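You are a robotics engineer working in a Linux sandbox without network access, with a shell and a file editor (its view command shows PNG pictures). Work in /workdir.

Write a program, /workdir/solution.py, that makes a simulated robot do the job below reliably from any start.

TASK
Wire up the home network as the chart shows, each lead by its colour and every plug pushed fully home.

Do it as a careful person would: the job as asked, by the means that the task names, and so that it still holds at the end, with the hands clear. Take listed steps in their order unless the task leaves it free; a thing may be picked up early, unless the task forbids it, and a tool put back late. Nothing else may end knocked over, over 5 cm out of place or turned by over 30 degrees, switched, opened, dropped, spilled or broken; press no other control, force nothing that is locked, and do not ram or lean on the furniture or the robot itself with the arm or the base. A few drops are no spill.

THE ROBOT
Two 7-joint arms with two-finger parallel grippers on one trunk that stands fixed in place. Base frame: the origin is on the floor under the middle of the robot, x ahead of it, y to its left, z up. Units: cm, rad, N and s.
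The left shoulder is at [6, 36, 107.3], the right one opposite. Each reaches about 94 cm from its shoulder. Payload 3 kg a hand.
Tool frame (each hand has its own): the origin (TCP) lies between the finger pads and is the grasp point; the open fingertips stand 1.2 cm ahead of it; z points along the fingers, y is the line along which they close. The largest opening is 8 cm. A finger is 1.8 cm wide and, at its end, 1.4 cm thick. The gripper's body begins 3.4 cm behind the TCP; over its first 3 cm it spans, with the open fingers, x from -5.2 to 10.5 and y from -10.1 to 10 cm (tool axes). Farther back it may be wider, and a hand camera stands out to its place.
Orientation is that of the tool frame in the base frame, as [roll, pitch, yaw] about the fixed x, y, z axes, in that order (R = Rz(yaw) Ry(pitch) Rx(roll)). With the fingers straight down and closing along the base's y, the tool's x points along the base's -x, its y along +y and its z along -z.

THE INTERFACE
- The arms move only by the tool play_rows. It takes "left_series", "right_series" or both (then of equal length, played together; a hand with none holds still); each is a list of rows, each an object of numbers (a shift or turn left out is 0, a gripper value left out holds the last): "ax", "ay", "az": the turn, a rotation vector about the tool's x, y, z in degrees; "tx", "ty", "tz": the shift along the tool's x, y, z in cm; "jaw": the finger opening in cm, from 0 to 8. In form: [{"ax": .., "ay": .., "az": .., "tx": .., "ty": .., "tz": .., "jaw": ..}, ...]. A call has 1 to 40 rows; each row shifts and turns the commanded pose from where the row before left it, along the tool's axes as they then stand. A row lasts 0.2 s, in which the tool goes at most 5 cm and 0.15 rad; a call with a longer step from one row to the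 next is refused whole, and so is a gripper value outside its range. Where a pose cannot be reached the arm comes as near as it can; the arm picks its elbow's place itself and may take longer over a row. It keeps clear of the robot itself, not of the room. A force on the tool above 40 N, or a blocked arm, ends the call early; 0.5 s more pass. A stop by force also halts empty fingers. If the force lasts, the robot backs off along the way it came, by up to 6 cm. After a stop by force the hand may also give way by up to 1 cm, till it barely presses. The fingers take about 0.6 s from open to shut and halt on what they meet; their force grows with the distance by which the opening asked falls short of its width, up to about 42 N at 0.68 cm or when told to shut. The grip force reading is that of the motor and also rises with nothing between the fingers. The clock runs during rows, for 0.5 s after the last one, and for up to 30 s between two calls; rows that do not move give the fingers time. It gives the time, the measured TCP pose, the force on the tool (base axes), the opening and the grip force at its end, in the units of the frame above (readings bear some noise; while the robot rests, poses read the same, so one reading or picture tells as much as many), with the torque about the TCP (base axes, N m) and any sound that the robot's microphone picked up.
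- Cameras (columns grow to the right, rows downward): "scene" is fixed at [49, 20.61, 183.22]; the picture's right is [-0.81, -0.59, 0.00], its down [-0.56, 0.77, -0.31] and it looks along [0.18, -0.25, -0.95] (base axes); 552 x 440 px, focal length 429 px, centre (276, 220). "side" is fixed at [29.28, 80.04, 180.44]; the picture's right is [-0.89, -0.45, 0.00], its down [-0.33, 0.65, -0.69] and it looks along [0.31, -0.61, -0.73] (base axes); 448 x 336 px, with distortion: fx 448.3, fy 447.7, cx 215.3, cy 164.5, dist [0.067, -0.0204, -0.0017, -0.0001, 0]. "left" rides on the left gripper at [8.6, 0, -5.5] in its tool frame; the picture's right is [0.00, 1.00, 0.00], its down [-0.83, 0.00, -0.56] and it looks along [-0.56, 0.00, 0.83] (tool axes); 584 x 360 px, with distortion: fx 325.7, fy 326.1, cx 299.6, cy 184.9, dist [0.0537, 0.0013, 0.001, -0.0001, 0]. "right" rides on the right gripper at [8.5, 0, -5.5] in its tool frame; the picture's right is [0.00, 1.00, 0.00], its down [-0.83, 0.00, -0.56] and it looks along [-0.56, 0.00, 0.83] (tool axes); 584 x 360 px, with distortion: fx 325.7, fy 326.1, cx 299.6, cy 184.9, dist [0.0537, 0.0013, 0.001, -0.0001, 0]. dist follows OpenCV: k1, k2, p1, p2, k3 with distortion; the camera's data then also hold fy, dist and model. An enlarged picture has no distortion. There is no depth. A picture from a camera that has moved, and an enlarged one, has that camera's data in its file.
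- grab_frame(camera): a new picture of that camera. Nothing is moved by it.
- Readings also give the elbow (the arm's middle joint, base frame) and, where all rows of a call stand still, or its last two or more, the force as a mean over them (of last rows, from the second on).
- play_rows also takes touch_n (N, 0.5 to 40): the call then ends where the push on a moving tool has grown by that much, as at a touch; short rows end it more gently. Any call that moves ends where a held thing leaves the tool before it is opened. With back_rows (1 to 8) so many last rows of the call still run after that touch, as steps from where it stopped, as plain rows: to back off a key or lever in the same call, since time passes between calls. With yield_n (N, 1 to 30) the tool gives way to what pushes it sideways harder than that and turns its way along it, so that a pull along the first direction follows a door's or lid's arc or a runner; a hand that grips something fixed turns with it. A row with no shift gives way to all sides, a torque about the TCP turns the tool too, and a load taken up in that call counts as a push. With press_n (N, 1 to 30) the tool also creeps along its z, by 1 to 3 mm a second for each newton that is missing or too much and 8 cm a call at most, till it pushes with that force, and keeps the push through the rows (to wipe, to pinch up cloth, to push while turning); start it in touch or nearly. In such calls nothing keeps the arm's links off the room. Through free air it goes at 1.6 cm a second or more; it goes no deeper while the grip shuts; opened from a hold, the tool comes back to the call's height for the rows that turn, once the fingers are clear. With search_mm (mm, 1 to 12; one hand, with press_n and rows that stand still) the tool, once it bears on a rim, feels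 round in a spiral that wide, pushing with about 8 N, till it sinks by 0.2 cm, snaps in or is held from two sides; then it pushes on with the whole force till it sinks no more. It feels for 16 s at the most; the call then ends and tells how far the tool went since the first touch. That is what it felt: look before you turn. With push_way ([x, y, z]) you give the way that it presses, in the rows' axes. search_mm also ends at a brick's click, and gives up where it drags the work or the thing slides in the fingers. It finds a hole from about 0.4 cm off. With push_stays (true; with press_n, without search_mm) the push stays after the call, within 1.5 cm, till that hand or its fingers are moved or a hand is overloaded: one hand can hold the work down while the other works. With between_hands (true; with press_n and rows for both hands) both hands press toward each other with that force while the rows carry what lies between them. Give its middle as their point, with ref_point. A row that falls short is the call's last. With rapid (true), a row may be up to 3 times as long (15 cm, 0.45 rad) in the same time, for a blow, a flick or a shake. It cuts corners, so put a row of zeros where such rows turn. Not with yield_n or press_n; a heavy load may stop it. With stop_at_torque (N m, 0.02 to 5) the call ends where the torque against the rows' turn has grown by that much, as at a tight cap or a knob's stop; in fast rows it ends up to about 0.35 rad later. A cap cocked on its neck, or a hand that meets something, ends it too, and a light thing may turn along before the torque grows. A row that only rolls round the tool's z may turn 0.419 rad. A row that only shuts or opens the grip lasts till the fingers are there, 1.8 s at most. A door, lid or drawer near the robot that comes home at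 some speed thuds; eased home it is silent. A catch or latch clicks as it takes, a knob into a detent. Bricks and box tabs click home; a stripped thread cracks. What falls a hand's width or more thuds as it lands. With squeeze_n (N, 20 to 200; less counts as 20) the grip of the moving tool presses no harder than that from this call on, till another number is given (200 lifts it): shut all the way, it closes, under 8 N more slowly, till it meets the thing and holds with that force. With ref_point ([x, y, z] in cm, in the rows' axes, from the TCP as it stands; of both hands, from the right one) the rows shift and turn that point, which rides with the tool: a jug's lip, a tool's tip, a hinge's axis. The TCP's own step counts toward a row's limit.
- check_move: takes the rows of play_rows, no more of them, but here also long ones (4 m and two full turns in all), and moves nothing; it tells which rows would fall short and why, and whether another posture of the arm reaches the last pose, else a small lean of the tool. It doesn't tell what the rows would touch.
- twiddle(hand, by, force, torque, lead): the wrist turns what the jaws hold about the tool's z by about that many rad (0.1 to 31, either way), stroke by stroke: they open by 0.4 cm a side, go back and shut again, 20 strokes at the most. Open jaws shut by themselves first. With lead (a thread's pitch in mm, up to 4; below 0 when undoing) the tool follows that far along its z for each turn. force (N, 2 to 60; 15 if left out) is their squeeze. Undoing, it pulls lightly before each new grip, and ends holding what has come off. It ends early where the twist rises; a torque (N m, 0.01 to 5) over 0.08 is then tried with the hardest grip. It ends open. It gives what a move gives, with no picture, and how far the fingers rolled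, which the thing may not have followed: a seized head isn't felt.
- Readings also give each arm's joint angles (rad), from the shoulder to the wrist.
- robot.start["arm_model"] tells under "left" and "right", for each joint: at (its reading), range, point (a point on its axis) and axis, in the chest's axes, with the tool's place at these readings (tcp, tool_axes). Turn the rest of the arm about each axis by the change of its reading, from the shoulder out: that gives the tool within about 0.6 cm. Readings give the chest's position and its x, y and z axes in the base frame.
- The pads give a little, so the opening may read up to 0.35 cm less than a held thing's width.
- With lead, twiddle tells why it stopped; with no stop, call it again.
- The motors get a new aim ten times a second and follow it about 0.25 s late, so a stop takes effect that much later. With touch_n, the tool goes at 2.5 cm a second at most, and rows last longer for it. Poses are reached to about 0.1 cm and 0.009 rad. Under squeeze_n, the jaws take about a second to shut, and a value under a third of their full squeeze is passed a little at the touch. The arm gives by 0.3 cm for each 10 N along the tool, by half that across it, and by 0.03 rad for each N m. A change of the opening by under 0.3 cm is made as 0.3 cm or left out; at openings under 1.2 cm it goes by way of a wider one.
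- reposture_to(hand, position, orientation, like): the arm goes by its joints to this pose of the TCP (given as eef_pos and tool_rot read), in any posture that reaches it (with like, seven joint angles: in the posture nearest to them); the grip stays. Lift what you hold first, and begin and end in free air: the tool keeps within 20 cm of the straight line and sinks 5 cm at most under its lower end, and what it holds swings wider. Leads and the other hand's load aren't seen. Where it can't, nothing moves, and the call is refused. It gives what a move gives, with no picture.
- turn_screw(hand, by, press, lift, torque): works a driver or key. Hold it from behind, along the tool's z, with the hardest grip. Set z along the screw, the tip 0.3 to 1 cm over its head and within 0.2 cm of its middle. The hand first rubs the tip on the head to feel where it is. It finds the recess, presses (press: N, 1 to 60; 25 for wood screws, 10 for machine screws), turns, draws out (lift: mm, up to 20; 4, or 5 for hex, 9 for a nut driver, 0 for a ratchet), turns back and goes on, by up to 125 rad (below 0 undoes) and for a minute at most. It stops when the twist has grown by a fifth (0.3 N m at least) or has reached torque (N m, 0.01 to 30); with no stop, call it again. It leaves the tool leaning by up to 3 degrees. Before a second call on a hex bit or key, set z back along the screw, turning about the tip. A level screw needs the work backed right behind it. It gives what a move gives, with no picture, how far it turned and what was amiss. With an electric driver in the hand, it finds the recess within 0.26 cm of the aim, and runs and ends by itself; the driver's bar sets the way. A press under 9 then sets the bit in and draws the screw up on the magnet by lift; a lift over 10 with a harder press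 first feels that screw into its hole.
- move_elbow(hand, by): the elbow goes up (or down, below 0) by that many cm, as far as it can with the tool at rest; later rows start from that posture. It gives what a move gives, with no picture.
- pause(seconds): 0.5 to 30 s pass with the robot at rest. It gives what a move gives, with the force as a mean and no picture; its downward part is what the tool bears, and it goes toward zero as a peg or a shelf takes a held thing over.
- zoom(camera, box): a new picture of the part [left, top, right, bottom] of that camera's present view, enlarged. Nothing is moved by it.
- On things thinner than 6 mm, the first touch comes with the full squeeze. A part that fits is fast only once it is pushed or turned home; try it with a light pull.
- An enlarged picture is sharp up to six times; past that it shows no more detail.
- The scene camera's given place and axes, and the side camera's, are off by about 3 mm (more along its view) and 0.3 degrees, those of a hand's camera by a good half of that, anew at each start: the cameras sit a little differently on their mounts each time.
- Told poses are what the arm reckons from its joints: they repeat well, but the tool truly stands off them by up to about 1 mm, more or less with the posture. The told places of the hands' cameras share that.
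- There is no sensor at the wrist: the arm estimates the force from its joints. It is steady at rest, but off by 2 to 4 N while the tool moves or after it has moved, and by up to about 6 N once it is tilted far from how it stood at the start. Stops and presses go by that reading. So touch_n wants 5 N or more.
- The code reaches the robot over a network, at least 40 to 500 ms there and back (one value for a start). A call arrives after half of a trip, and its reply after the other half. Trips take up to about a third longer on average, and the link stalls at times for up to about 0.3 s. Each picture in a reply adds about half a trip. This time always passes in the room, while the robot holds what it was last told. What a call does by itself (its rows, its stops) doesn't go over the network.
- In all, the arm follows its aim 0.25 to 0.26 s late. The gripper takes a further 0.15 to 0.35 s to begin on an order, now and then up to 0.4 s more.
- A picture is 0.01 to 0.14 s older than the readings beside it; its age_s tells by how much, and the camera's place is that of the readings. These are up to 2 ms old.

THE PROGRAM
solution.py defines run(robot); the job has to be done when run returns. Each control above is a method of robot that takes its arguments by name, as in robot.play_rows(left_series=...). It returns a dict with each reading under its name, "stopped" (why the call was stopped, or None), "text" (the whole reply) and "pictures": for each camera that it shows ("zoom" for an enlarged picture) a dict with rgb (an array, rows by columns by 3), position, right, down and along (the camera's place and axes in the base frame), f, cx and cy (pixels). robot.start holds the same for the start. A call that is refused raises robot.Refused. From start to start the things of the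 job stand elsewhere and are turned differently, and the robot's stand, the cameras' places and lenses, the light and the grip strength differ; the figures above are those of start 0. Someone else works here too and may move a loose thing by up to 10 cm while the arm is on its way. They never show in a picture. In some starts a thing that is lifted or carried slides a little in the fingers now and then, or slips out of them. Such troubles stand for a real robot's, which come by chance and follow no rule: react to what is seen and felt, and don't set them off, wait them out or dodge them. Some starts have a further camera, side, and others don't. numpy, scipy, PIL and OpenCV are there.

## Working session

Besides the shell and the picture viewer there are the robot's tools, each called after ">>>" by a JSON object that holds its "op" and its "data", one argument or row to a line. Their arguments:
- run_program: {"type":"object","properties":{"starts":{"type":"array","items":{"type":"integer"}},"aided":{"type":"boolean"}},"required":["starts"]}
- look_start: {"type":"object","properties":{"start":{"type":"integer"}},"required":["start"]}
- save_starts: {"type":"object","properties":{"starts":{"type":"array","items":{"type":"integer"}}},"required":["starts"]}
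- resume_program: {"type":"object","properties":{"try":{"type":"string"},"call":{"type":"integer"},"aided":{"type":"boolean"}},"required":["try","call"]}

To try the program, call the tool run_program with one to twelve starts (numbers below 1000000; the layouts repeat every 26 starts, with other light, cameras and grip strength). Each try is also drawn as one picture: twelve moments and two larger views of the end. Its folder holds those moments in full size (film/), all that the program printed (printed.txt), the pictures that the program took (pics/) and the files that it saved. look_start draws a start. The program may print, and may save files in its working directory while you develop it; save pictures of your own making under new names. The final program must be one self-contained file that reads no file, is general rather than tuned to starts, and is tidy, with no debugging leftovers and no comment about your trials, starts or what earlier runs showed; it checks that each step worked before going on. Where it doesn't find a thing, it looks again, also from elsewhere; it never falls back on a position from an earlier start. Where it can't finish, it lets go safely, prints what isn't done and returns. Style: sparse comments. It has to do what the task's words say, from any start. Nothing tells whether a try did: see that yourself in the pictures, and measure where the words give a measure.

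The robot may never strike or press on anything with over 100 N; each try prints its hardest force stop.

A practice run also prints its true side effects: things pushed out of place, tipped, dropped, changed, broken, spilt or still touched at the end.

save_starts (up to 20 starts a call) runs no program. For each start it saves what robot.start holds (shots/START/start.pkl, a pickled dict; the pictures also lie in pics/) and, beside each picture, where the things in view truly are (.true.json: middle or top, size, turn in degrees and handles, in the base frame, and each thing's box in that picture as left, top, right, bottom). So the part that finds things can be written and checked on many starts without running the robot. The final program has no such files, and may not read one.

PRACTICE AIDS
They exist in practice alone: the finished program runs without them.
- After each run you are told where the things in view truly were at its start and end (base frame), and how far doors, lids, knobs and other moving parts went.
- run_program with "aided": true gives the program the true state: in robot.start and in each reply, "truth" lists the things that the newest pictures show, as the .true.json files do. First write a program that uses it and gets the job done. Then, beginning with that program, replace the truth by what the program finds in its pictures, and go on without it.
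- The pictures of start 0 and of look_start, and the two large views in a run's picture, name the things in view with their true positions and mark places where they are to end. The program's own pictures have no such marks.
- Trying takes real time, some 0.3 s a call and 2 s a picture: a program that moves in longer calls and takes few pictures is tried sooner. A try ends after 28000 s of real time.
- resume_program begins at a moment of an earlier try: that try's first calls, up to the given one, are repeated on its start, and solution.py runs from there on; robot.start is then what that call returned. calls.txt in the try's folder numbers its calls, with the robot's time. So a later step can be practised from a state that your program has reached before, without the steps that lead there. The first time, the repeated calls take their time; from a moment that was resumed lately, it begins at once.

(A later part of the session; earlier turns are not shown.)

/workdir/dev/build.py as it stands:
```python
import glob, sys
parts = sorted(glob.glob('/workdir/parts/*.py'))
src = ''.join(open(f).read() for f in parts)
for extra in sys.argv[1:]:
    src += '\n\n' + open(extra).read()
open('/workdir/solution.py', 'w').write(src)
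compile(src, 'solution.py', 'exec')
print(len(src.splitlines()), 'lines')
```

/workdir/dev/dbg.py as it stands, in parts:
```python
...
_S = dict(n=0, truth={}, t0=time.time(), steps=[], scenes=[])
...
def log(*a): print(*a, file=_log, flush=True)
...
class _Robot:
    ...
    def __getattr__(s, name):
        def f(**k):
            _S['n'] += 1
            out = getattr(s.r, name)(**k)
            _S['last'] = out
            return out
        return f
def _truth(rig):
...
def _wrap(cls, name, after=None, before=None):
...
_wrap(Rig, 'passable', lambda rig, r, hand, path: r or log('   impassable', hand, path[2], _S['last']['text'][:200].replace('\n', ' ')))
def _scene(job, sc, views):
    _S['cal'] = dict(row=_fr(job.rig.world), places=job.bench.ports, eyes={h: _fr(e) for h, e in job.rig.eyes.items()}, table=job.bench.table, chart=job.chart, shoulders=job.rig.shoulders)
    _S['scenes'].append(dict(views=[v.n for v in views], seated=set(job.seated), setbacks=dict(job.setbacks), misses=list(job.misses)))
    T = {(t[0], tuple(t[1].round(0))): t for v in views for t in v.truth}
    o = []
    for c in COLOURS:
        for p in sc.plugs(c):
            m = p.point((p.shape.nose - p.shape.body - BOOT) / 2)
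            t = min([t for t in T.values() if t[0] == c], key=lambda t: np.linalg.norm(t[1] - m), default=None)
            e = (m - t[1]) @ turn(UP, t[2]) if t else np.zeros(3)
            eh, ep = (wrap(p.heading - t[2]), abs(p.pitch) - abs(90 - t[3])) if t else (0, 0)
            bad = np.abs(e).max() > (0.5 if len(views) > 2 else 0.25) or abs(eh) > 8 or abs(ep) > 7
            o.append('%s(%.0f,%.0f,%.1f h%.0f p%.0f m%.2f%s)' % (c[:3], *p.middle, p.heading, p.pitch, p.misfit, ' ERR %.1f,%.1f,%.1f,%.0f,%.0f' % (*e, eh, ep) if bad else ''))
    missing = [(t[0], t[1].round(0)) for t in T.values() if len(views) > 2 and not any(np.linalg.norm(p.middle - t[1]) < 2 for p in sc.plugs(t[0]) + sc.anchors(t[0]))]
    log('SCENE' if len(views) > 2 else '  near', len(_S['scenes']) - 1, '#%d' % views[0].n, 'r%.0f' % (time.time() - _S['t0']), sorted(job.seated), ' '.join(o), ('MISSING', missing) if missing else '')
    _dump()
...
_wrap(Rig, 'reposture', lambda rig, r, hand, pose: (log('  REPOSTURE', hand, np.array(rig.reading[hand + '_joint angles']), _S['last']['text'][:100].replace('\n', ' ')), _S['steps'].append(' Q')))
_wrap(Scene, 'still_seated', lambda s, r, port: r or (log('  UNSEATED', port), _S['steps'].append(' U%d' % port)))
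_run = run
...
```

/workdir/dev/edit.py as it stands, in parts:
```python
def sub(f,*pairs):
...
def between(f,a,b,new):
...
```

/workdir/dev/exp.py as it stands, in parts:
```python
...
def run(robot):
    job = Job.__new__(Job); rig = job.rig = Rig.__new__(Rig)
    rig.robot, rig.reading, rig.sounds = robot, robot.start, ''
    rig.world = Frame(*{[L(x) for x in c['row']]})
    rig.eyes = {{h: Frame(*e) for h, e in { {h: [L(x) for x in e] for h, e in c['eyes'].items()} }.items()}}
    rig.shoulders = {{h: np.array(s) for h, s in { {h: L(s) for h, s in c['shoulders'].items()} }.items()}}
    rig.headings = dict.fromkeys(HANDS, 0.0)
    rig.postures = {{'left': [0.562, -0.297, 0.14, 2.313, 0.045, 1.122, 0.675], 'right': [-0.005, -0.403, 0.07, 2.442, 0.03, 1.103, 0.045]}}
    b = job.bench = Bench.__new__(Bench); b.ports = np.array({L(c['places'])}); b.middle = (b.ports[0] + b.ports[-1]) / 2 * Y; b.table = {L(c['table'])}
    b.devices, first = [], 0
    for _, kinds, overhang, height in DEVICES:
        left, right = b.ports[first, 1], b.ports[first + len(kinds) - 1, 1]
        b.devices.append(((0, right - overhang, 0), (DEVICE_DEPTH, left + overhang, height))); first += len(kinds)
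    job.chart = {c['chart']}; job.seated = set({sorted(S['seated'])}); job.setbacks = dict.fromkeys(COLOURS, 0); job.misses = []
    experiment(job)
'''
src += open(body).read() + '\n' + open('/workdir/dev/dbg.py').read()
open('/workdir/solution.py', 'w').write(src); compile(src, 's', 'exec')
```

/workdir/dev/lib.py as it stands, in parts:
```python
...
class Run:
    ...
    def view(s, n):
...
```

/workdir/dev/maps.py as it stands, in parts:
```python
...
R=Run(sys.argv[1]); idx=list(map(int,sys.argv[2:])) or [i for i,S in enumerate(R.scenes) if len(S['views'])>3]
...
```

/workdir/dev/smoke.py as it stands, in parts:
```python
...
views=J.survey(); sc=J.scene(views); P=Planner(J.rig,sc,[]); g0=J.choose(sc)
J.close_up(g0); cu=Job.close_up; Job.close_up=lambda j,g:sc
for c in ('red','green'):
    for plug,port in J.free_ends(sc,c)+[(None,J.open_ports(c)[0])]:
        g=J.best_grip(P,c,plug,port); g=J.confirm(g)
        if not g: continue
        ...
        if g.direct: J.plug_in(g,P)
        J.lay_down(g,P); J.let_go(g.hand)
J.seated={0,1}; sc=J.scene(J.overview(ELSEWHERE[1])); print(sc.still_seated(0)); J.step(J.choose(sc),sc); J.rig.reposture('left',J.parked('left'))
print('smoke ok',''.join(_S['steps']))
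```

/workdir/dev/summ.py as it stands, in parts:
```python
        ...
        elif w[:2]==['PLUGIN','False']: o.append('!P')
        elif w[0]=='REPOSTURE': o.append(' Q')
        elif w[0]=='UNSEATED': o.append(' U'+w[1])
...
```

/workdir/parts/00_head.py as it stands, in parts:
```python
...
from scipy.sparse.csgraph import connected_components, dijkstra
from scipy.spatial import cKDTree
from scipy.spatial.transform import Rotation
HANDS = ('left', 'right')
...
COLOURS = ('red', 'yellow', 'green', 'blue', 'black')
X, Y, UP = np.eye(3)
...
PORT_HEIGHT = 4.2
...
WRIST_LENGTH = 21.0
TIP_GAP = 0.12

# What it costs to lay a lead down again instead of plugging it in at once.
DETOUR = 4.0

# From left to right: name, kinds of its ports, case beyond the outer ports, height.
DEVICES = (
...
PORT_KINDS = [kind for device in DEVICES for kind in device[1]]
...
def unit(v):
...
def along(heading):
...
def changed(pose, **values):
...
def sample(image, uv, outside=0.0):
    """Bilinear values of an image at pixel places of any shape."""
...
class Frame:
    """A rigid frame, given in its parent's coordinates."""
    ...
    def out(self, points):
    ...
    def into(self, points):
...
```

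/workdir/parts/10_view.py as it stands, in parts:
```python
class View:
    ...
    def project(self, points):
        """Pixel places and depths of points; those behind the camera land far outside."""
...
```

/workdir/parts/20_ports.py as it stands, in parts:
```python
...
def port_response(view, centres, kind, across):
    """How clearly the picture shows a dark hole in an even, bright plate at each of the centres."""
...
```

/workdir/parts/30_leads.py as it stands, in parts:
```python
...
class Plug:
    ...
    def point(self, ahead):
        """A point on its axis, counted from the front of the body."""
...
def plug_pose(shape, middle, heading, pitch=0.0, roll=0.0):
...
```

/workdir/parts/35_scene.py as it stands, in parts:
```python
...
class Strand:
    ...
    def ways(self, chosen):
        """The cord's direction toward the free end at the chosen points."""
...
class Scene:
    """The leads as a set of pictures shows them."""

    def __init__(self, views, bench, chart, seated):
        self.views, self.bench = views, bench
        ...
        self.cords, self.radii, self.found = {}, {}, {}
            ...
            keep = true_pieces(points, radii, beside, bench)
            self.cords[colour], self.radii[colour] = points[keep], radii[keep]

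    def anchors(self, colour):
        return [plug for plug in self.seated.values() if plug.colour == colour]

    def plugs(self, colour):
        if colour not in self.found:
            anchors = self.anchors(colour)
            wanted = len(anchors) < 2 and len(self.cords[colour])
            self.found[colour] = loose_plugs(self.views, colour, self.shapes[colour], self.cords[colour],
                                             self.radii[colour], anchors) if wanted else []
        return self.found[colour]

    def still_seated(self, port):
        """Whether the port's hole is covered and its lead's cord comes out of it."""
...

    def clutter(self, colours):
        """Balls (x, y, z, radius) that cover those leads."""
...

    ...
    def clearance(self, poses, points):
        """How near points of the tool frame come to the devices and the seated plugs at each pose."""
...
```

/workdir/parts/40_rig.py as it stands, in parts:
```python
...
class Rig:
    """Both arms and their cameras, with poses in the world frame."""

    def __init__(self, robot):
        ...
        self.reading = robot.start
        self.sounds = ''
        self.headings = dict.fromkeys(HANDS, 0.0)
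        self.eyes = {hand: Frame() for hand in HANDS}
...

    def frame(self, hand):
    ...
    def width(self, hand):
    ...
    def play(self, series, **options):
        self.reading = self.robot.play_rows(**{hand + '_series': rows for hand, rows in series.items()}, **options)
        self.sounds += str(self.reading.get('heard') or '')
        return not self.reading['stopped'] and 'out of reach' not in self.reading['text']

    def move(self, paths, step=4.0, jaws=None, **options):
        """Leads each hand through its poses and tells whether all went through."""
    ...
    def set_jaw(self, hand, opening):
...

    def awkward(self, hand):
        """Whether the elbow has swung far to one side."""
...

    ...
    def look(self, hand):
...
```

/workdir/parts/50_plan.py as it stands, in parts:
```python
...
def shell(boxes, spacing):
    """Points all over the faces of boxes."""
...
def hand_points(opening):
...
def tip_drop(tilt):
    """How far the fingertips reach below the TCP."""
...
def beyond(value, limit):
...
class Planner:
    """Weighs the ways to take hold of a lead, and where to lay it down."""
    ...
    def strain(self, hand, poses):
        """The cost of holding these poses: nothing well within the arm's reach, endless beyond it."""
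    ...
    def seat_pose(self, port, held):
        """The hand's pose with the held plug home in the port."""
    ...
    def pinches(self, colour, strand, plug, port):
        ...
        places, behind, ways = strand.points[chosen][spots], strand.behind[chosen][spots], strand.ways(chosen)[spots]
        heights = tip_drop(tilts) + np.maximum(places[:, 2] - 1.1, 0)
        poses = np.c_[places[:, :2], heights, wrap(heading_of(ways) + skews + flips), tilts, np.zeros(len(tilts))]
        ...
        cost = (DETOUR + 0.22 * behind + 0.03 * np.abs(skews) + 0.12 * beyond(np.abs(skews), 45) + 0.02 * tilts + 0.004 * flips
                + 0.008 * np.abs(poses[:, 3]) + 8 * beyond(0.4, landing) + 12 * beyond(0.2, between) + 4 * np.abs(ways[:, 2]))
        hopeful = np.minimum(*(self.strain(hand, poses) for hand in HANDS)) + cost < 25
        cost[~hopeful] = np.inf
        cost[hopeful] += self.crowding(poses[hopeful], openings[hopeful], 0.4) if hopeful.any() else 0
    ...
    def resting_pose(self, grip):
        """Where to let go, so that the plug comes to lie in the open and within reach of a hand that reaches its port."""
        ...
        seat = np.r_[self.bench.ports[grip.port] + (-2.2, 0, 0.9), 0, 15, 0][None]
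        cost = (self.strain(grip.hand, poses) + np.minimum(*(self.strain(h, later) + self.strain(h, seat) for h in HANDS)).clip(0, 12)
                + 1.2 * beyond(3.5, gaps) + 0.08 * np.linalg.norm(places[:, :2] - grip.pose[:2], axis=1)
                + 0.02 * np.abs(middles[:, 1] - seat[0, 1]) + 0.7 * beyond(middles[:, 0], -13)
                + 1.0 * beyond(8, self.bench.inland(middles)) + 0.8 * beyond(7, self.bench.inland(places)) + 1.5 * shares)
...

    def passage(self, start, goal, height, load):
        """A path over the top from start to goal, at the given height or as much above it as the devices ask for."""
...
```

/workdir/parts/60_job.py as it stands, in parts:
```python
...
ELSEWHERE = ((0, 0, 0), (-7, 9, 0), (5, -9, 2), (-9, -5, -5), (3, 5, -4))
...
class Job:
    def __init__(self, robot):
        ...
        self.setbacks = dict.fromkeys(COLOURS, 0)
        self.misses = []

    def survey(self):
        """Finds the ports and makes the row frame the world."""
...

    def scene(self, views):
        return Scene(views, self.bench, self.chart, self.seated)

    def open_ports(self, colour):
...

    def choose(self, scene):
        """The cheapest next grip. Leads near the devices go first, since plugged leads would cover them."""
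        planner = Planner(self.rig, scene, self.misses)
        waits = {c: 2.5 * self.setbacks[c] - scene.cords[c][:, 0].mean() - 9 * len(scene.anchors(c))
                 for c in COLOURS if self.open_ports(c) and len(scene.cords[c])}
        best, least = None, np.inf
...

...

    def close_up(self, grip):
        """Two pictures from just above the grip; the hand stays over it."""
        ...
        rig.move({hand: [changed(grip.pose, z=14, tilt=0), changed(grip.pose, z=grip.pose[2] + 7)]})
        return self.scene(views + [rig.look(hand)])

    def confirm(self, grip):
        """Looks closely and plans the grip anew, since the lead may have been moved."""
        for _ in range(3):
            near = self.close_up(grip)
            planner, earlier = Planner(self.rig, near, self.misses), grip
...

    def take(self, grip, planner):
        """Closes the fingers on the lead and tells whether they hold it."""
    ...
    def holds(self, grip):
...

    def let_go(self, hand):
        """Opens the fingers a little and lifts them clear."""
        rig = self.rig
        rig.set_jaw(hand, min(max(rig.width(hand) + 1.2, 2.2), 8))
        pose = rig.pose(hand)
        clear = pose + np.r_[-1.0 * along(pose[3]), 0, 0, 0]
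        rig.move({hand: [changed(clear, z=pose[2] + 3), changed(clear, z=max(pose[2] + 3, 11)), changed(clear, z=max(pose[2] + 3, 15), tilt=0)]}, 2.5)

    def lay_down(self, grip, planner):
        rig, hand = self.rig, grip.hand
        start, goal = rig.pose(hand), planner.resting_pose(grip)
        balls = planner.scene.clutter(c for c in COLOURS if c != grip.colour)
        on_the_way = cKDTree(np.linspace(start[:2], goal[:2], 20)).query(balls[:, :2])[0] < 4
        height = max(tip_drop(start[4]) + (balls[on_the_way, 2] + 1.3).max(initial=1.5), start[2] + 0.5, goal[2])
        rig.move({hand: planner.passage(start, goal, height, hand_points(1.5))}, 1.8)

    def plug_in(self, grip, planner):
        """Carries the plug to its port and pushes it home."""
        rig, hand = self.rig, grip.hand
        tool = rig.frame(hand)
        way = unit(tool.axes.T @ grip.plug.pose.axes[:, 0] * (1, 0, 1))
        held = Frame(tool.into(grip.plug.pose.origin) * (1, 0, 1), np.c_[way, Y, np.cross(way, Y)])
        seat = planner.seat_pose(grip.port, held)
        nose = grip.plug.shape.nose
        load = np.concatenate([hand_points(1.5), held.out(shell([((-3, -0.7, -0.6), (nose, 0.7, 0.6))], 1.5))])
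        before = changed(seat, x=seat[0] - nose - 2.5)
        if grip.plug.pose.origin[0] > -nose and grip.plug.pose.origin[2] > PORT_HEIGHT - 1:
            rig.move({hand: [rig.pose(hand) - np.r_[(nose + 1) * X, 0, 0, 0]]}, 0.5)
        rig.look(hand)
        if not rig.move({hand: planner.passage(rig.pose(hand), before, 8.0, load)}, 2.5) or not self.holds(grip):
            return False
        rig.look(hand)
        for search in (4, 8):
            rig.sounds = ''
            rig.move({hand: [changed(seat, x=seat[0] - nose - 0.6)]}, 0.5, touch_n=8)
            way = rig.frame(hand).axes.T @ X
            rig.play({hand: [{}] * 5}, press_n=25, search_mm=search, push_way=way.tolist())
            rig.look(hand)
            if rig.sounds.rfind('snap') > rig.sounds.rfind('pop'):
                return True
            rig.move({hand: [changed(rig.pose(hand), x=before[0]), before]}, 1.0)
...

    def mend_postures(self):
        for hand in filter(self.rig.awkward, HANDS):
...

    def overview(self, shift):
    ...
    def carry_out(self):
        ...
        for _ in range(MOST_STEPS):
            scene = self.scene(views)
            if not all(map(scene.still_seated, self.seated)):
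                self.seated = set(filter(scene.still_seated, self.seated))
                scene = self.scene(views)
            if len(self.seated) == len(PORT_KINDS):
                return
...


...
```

```bash
cd /workdir; python3 - <<'E'
import sys; sys.path.insert(0,'dev')
from edit import *
sub('00_head.py','from scipy.spatial import cKDTree','from scipy.spatial import ConvexHull, cKDTree',
"TIP_GAP = 0.12\n","TIP_GAP = 0.12\n\n# Forces in N: the pull that tells of a snagged cord, and the hardest push on a plug.\nSNAG = 9\nFIRM = 36\n")

sub('35_scene.py',"def __init__(self, views, bench, chart, seated):","def __init__(self, views, bench, chart, seated, loops=None):",
"""            self.cords[colour], self.radii[colour] = points[keep], radii[keep]
""","""            self.cords[colour], self.radii[colour] = points[keep], radii[keep]
        self.loops = [self.loop(c) for c in COLOURS if len(self.anchors(c)) == 2] if loops is None else loops

    def loop(self, colour):
        \"\"\"The sides of the area that a fully plugged lead encloses with the devices.\"\"\"
        ends = np.concatenate([anchor.point(np.array([-5.0, 5.0])) for anchor in self.anchors(colour)])
        cord = self.cords[colour][np.linalg.norm(self.cords[colour] - ends.mean(0), axis=1) < 22]
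        return ConvexHull(np.concatenate([ends, cord])[:, :2]).equations

    def enclosure(self, points):
        \"\"\"How deep points lie in each closed loop.\"\"\"
        depths = [-(points[..., :2] @ sides[:, :2].T + sides[:, 2]).max(-1) for sides in self.loops]
        return np.array(depths + [np.full(points.shape[:-1], -9.0)])
""")
between('35_scene.py','    def still_seated','    def clutter','''    def shows_hole(self, port):
        place = self.bench.ports[port][None]
        clear = [view for view in self.views if sample(view.blind.astype(np.float32), view.project(place)[0], 1.0)[0] < 0.1]
        return any(port_response(view, place, PORT_KINDS[port], Y)[0] > 0.4 for view in clear)

    def shows_cord(self, port):
        plug = self.seated[port]
        return np.linalg.norm(self.cords[plug.colour] - plug.point(-5.0), axis=1).min(initial=9) < 3

''')

sub('40_rig.py',"        self.sounds = ''\n","        self.clicks = 0\n        self.popped_at = np.zeros(3)\n",
"""        self.sounds += str(self.reading.get('heard') or '')
""","""        heard = str(self.reading.get('heard'))
        self.clicks += heard.count('snap') - heard.count('pop')
        if 'pop' in heard:
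            self.popped_at = min((self.frame(hand).origin for hand in HANDS), key=lambda place: place[2])
""",
'''    """Both arms and their cameras, with poses in the world frame."""''','''    """Both arms and their cameras, with poses in the world frame. clicks counts plugs heard snapping in, less those that popped out."""''',
"""    def awkward(self, hand):""","""    def push(self, hand, step):
        \"\"\"Pushes toward the devices as hard as the arm allows.\"\"\"
        bearing = max(-self.reading[hand + '_contact_force'][0], 0)
        row = dict(zip(('tx', 'ty', 'tz'), (step * self.frame(hand).axes[0]).tolist()))
        self.play({hand: [row] * int(2.2 / step)}, touch_n=max(FIRM - bearing, 8))

    def awkward(self, hand):""")

sub('50_plan.py',"""+ 12 * beyond(0.2, between) + 4 * np.abs(ways[:, 2]))
""","""+ 12 * beyond(0.2, between) + 4 * np.abs(ways[:, 2])
                + 1.5 * beyond(places[:, 2], 1.0) + 5 * np.clip(self.scene.enclosure(places).max(0) + 1, 0, 1))
""",
"heights = tip_drop(tilts) + np.maximum(places[:, 2] - 1.1, 0)","heights = tip_drop(tilts) + np.where(places[:, 2] > 1.5, places[:, 2] - 1.3, 0)",
"""        cost = (self.strain(grip.hand, poses) + np.minimum(*(self.strain(h, later) + self.strain(h, seat) for h in HANDS)).clip(0, 12)
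                + 1.2 * beyond(3.5, gaps) + 0.08 * np.linalg.norm(places[:, :2] - grip.pose[:2], axis=1)
""","""        travel = np.linalg.norm(places[:, :2] - grip.pose[:2], axis=1)
        depths = self.scene.enclosure(np.linspace(grip.pose[:3], places, 8))
        leaves_loop = ((depths.max(1) > 0) & (depths[:, -1] < 1.5)).any(0)
        cost = (self.strain(grip.hand, poses) + np.minimum(*(self.strain(h, later) + self.strain(h, seat) for h in HANDS)).clip(0, 12)
                + 1.2 * beyond(3.5, gaps) + 0.08 * travel + 0.6 * beyond(5, travel) + (12 if grip.strand else 3) * leaves_loop
""",
"""    def passage(self""","""    def tipping_arcs(self, plug, heading):
        \"\"\"For a plug on its narrow side: the paths on which one fingertip rolls it over, the roomier first.\"\"\"
        angles = np.radians(np.arange(0, 76, 15))
        aside = plug.shape.height / 2 - 0.5 * np.cos(angles) + plug.shape.width * np.sin(angles) - TIPPING_OPENING / 2
        up = 0.5 * np.sin(angles) + plug.shape.width * np.cos(angles) + tip_drop(0) - 0.12
        balls = self.scene.clutter(c for c in COLOURS if c != plug.colour)
        arcs = []
        for way in (along(heading + 90), along(heading - 90)):
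            arc = np.c_[plug.middle * (1, 1, 0) + np.outer(aside, way) + np.outer(up, UP), np.tile((heading, 0, 0), (len(up), 1))]
            if self.scene.clearance(arc, hand_points(TIPPING_OPENING)).min() > 0.5:
                arcs.append((np.linalg.norm(balls[:, :3] - plug.middle - 2 * way, axis=1).min(initial=9), arc))
        return [arc for room, arc in sorted(arcs, key=lambda pair: -pair[0]) if room > 1.5 and plug.middle[2] < 1.2]

    def passage(self""")
sub('00_head.py',"TIP_GAP = 0.12\n","TIP_GAP = 0.12\nTIPPING_OPENING = 3.2\n")

sub('60_job.py',"        self.misses = []\n","        self.misses = []\n        self.redone = set()\n",
"""    def scene(self, views):
        return Scene(views, self.bench, self.chart, self.seated)
""","""    def scene(self, views, loops=None):
        return Scene(views, self.bench, self.chart, self.seated, loops)
""",
"""        waits = {c: 2.5 * self.setbacks[c] - scene.cords[c][:, 0].mean() - 9 * len(scene.anchors(c))
""","""        waits = {c: 2.5 * self.setbacks[c] - scene.cords[c][:, 0].mean() + (self.covering(scene, c) - 9) * len(scene.anchors(c))
""",
"""    def choose(self, scene):""","""    def covering(self, scene, colour):
        \"\"\"The cost of closing this lead's loop over the loose plugs of others.\"\"\"
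        left, right = (self.bench.ports[i, 1] for i, c in enumerate(self.chart) if c == colour)
        places = [plug.middle for c in COLOURS if c != colour for plug in scene.plugs(c)]
        return sum(4 + 6 * (x > -10) for x, y, _ in places if right - 2 < y < left + 2 and x > -17)

    def choose(self, scene):""",
"    def close_up(self, grip):","    def close_up(self, grip, scene):",
"return self.scene(views + [rig.look(hand)])","return self.scene(views + [rig.look(hand)], scene.loops)",
"    def confirm(self, grip):","    def confirm(self, grip, scene):","near = self.close_up(grip)","near = self.close_up(grip, scene)")
between('60_job.py','    def let_go','    def mend_postures','''    def let_go(self, hand):
        """Opens the fingers a little and lifts them clear; a cord that has caught them is given slack."""
        rig = self.rig
        rig.set_jaw(hand, min(max(rig.width(hand) + 1.2, 2.2), 8))
        for _ in range(4):
            pose = rig.pose(hand)
            clear = changed(pose - np.r_[along(pose[3]), 0, 0, 0], z=pose[2] + 3)
            if rig.move({hand: [clear, changed(clear, z=max(clear[2], 11))]}, 2.5, touch_n=SNAG):
                break
            rig.move({hand: [changed(rig.pose(hand), x=min(pose[0] + 3, -8), z=max(pose[2], 4))]}, 1.0, touch_n=SNAG)
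        rig.move({hand: [changed(rig.pose(hand), z=max(rig.pose(hand)[2], 15), tilt=0)]}, 2.5)

    def lay_down(self, grip, planner):
        """Brings the held end into the open, or as far toward there as the cord goes."""
        rig, hand = self.rig, grip.hand
        start, goal = rig.pose(hand), planner.resting_pose(grip)
        balls = planner.scene.clutter(c for c in COLOURS if c != grip.colour)
        on_the_way = cKDTree(np.linspace(start[:2], goal[:2], 20)).query(balls[:, :2])[0] < 4
        height = max(tip_drop(start[4]) + (balls[on_the_way, 2] + 1.3).max(initial=1.5), start[2] + 0.5, goal[2])
        if not rig.move({hand: planner.passage(start, goal, height, hand_points(1.5))}, 1.8, touch_n=SNAG):
            back = (start - rig.pose(hand))[:3] * (1, 1, 0)
            rig.move({hand: [rig.pose(hand) + np.r_[back * 2 / max(np.linalg.norm(back), 2), 0, 0, 0]]}, 1.0, touch_n=SNAG)

    def on_its_side(self, grip):
        """Whether the fingers have closed on the broad faces of a flat plug."""
        return not grip.strand and abs(self.rig.width(grip.hand) + 0.1 - grip.plug.shape.height) < 0.12

    def tip_over(self, grip, planner):
        """Rolls the held plug onto its broad face; where there is no room for that, it is moved first."""
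        rig, hand = self.rig, grip.hand
        pose = rig.pose(hand)
        middle = pose[:3] * (1, 1, 0) + (grip.plug.middle - pose[:3]) @ along(pose[3]) * along(pose[3]) + grip.plug.middle * UP
        plug = Plug(grip.colour, grip.plug.shape, plug_pose(grip.plug.shape, middle, pose[3]))
        arcs = planner.tipping_arcs(plug, pose[3])
        if not arcs:
            return self.lay_down(grip, planner)
        arc = arcs[(self.setbacks[grip.colour] - 1) % len(arcs)]
        rig.set_jaw(hand, TIPPING_OPENING)
        if rig.move({hand: [changed(pose, z=4), changed(arc[0], z=4), changed(arc[0], z=arc[0, 2] + 0.4)]}, 1.0, touch_n=SNAG):
            rig.move({hand: arc}, 0.25, touch_n=2 * SNAG)

    def plug_in(self, grip, planner):
        """Carries the plug to its port and pushes it home."""
        rig, hand = self.rig, grip.hand
        tool = rig.frame(hand)
        way = unit(tool.axes.T @ grip.plug.pose.axes[:, 0] * (1, 0, 1))
        held = Frame(tool.into(grip.plug.pose.origin) * (1, 0, 1), np.c_[way, Y, np.cross(way, Y)])
        seat = planner.seat_pose(grip.port, held)
        nose = grip.plug.shape.nose
        load = np.concatenate([hand_points(1.5), held.out(shell([((-3, -0.7, -0.6), (nose, 0.7, 0.6))], 1.5))])
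        before = changed(seat, x=seat[0] - nose - 2.5)
        if grip.plug.pose.origin[0] > -nose and grip.plug.pose.origin[2] > PORT_HEIGHT - 1:
            rig.move({hand: [rig.pose(hand) - np.r_[(nose + 1) * X, 0, 0, 0]]}, 0.5)
        may_snag = (planner.scene.enclosure(planner.scene.cords[grip.colour]) > -1).any()
        guard = {'touch_n': SNAG} if may_snag else {}
        if not rig.move({hand: planner.passage(rig.pose(hand), before, 8.0, load)}, 2.5, **guard):
            return False
        clicks = rig.clicks
        for search, step in ((4, 0.06), (8, 0.15)):
            if not self.holds(grip):
                break
            rig.move({hand: [changed(seat, x=seat[0] - nose - 0.6)]}, 0.5, touch_n=8)
            rig.play({hand: [{}] * 5}, press_n=28, search_mm=search, push_way=rig.frame(hand).axes[0].tolist())
            if rig.clicks <= clicks and rig.pose(hand)[0] > seat[0] - nose + 0.2 and self.holds(grip):
                rig.push(hand, step)
            if rig.clicks > clicks:
                return True
            rig.move({hand: [changed(rig.pose(hand), x=before[0]), before]}, 1.0)
        return False

    def step(self, grip, scene):
        colour = grip.colour
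        self.setbacks[colour] += 1
        grip = self.confirm(grip, scene)
        if grip is None:
            return
        planner = Planner(self.rig, scene, self.misses)
        if not self.take(grip, planner):
            if self.on_its_side(grip):
                self.tip_over(grip, planner)
            else:
                self.misses.append(grip.pose)
        elif grip.direct and self.plug_in(grip, planner):
            self.seated.add(grip.port)
            self.setbacks[colour] = 0
        elif self.rig.width(grip.hand) > 0.1:
            self.lay_down(grip, planner)
        self.let_go(grip.hand)

    def review(self, views):
        """Forgets plugs that have come out. One that popped may still sit in its port, so plugs are redone till the sounds add up."""
        rig, scene = self.rig, self.scene(views)
        self.seated -= set(filter(scene.shows_hole, self.seated))
        while rig.clicks < len(self.seated) and self.seated - self.redone:
            suspect = min(self.seated - self.redone,
                          key=lambda port: (scene.shows_cord(port), abs(self.bench.ports[port, 1] - rig.popped_at[1])))
            self.seated.remove(suspect)
            self.redone.add(suspect)
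        return scene if self.seated == set(scene.seated) else self.scene(views)

''')
sub('60_job.py',"""            scene = self.scene(views)
            if not all(map(scene.still_seated, self.seated)):
                self.seated = set(filter(scene.still_seated, self.seated))
                scene = self.scene(views)
            if len""","""            scene = self.review(views)
            if len""")
sub('/workdir/dev/dbg.py',"def _scene(job, sc, views):","def _scene(job, sc, views, loops=None):",
"_wrap(Scene, 'still_seated', lambda s, r, port: r or (log('  UNSEATED', port), _S['steps'].append(' U%d' % port)))",
"""def _rev0(j, *a): _S['was'] = set(j.seated)
def _rev(j, r, *a):
    for port in _S['was'] - j.seated: log('  UNSEATED', port, 'clicks', j.rig.clicks, j.redone); _S['steps'].append(' U%d' % port)
_wrap(Job, 'review', _rev, _rev0)
_wrap(Job, 'tip_over', lambda j, r, *a: (log('  TIPPED'), _S['steps'].append('!tip')))
_wrap(Rig, 'push', lambda j, r, *a: (log('  PUSHED'), _S['steps'].append('+')))
_wrap(Job, 'let_go', None, lambda j, *a: log('  LETGO'))
_wrap(Job, 'plug_in', lambda j, r, g, *a: r or j.rig.look(g.hand))""",
"            _S['last'] = out\n","            _S['last'] = out\n            if name != 'play_rows' and out.get('heard'): log('  HEARD', name, out['heard'])\n")
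sub('/workdir/dev/smoke.py',"J.close_up(g0); cu=Job.close_up; Job.close_up=lambda j,g:sc","J.close_up(g0,sc); cu=Job.close_up; Job.close_up=lambda j,g,s:sc","J.confirm(g)","J.confirm(g,sc)",
"J.lay_down(g,P); J.let_go","J.lay_down(g,P); g.strand or J.tip_over(g,P); J.rig.push(g.hand,.06); J.let_go","sc=J.scene(J.overview(ELSEWHERE[1])); print(sc.still_seated(0));","sc=J.review(J.overview(ELSEWHERE[1]));")
sub('/workdir/dev/exp.py',"rig.robot, rig.reading, rig.sounds = robot, robot.start, ''","rig.robot, rig.reading, rig.clicks, rig.popped_at = robot, robot.start, {len(S['seated'])}, np.zeros(3)","job.misses = []","job.misses = []; job.redone = set()")
sub('/workdir/dev/summ.py',"        elif w[0]=='REPOSTURE'","        elif w[0]=='PUSHED': o.append('+')\n        elif w[0]=='TIPPED': o.append('!tip')\n        elif w[0][0]=='#' and \"'touch_n': 9}\" in l and 'stopped' in l: o.append('[snag]')\n        elif w[0]=='REPOSTURE'")
E
python3 dev/smoke.py; python3 dev/maps.py data/011_start2 14 16 22; cp v/a.png v/b.png; python3 dev/maps.py data/011_start21 12 14; cp v/a.png v/c.png;  python3 dev/maps.py data/011_start6 31 41 ; cp v/a.png v/d.png; python3 dev/maps.py data/011_start1 27 32 48; python3 - <<'E'
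import cv2,numpy as np
ims=[cv2.imread(f'/workdir/v/{n}.png') for n in 'bcda']
L=np.vstack(ims[:2]);R=np.vstack(ims[2:]); cv2.imwrite('/workdir/v/a.png',cv2.resize(np.hstack([L[:,80:1080],R[:,80:1080]]),None,fx=.75,fy=.75,interpolation=cv2.INTER_AREA))
E
```

```text
smoke ok  red~+ red~+ red~+ gre~+ gre9!plug!tip+ gre~+ U0 U1 red~ Q
14 yellow direct port5 left cost2.1 [ -16.4  -38.4    1.6 -100.5   25.4] open3.1 behind0.0 flip0
16 yellow direct port5 left cost5.4 [ -16.3  -37.8    1.6 -100.9   26.4] open2.2 behind0.0 flip0
22 blue pinch port8 right cost11.5 [ -7.3 -64.2   1.3 -24.5   5. ] open3.0 behind2.2 flip0
12 black direct port1 left cost1.7 [-19.9  -2.9   1.5 105.5   9.8] open2.8 behind0.0 flip0
14 red pinch port2 left cost8.9 [-14.2 -11.1   1.3 -17.8   5. ] open3.0 behind14.2 flip0
31 yellow direct port3 right cost2.2 [-19.2  -9.1   1.6  96.5  26.1] open3.1 behind0.0 flip0
41 red pinch port0 left cost11.0 [-19.  -17.    1.3  61.3   5. ] open1.6 behind12.2 flip0
27 black direct port4 left cost4.7 [ -19.5  -31.9    1.5 -102.9   14.5] open1.9 behind0.0 flip0
32 black direct port4 left cost11.0 [-14.  -36.1   1.6 -92.3   5.4] open1.9 behind0.0 flip0
48 yellow direct port3 left cost18.8 [-12.9  -3.1   1.5  81.   10.9] open2.2 behind0.0 flip0
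```

View /workdir/v/a.png

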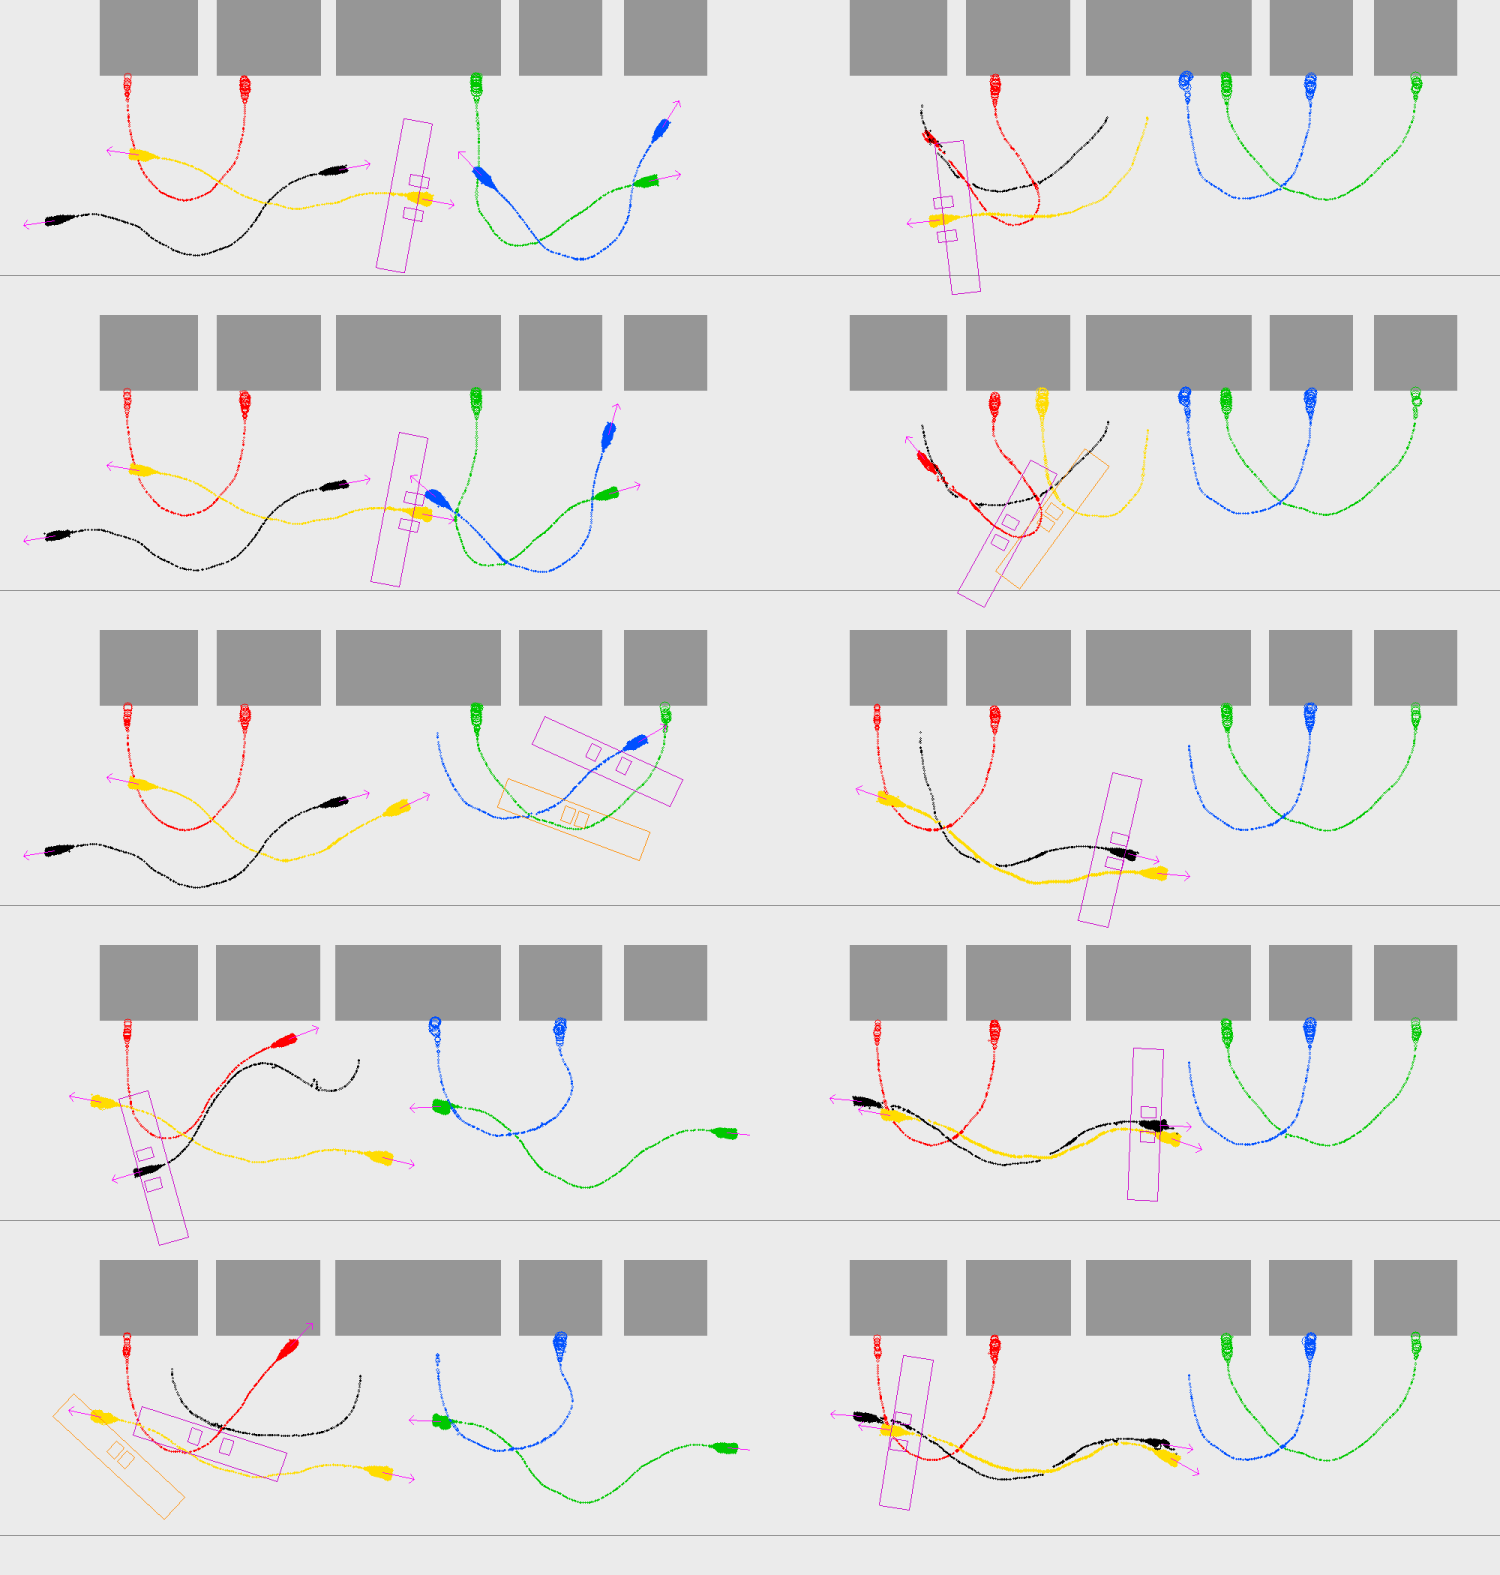

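```bash
cd /workdir; sed -i 's/(depths\[:, -1\] < 1.5)/(depths[:, -1] < 2.8)/' parts/50_plan.py; python3 dev/build.py dev/dbg.py
```

```text
1496 lines
```

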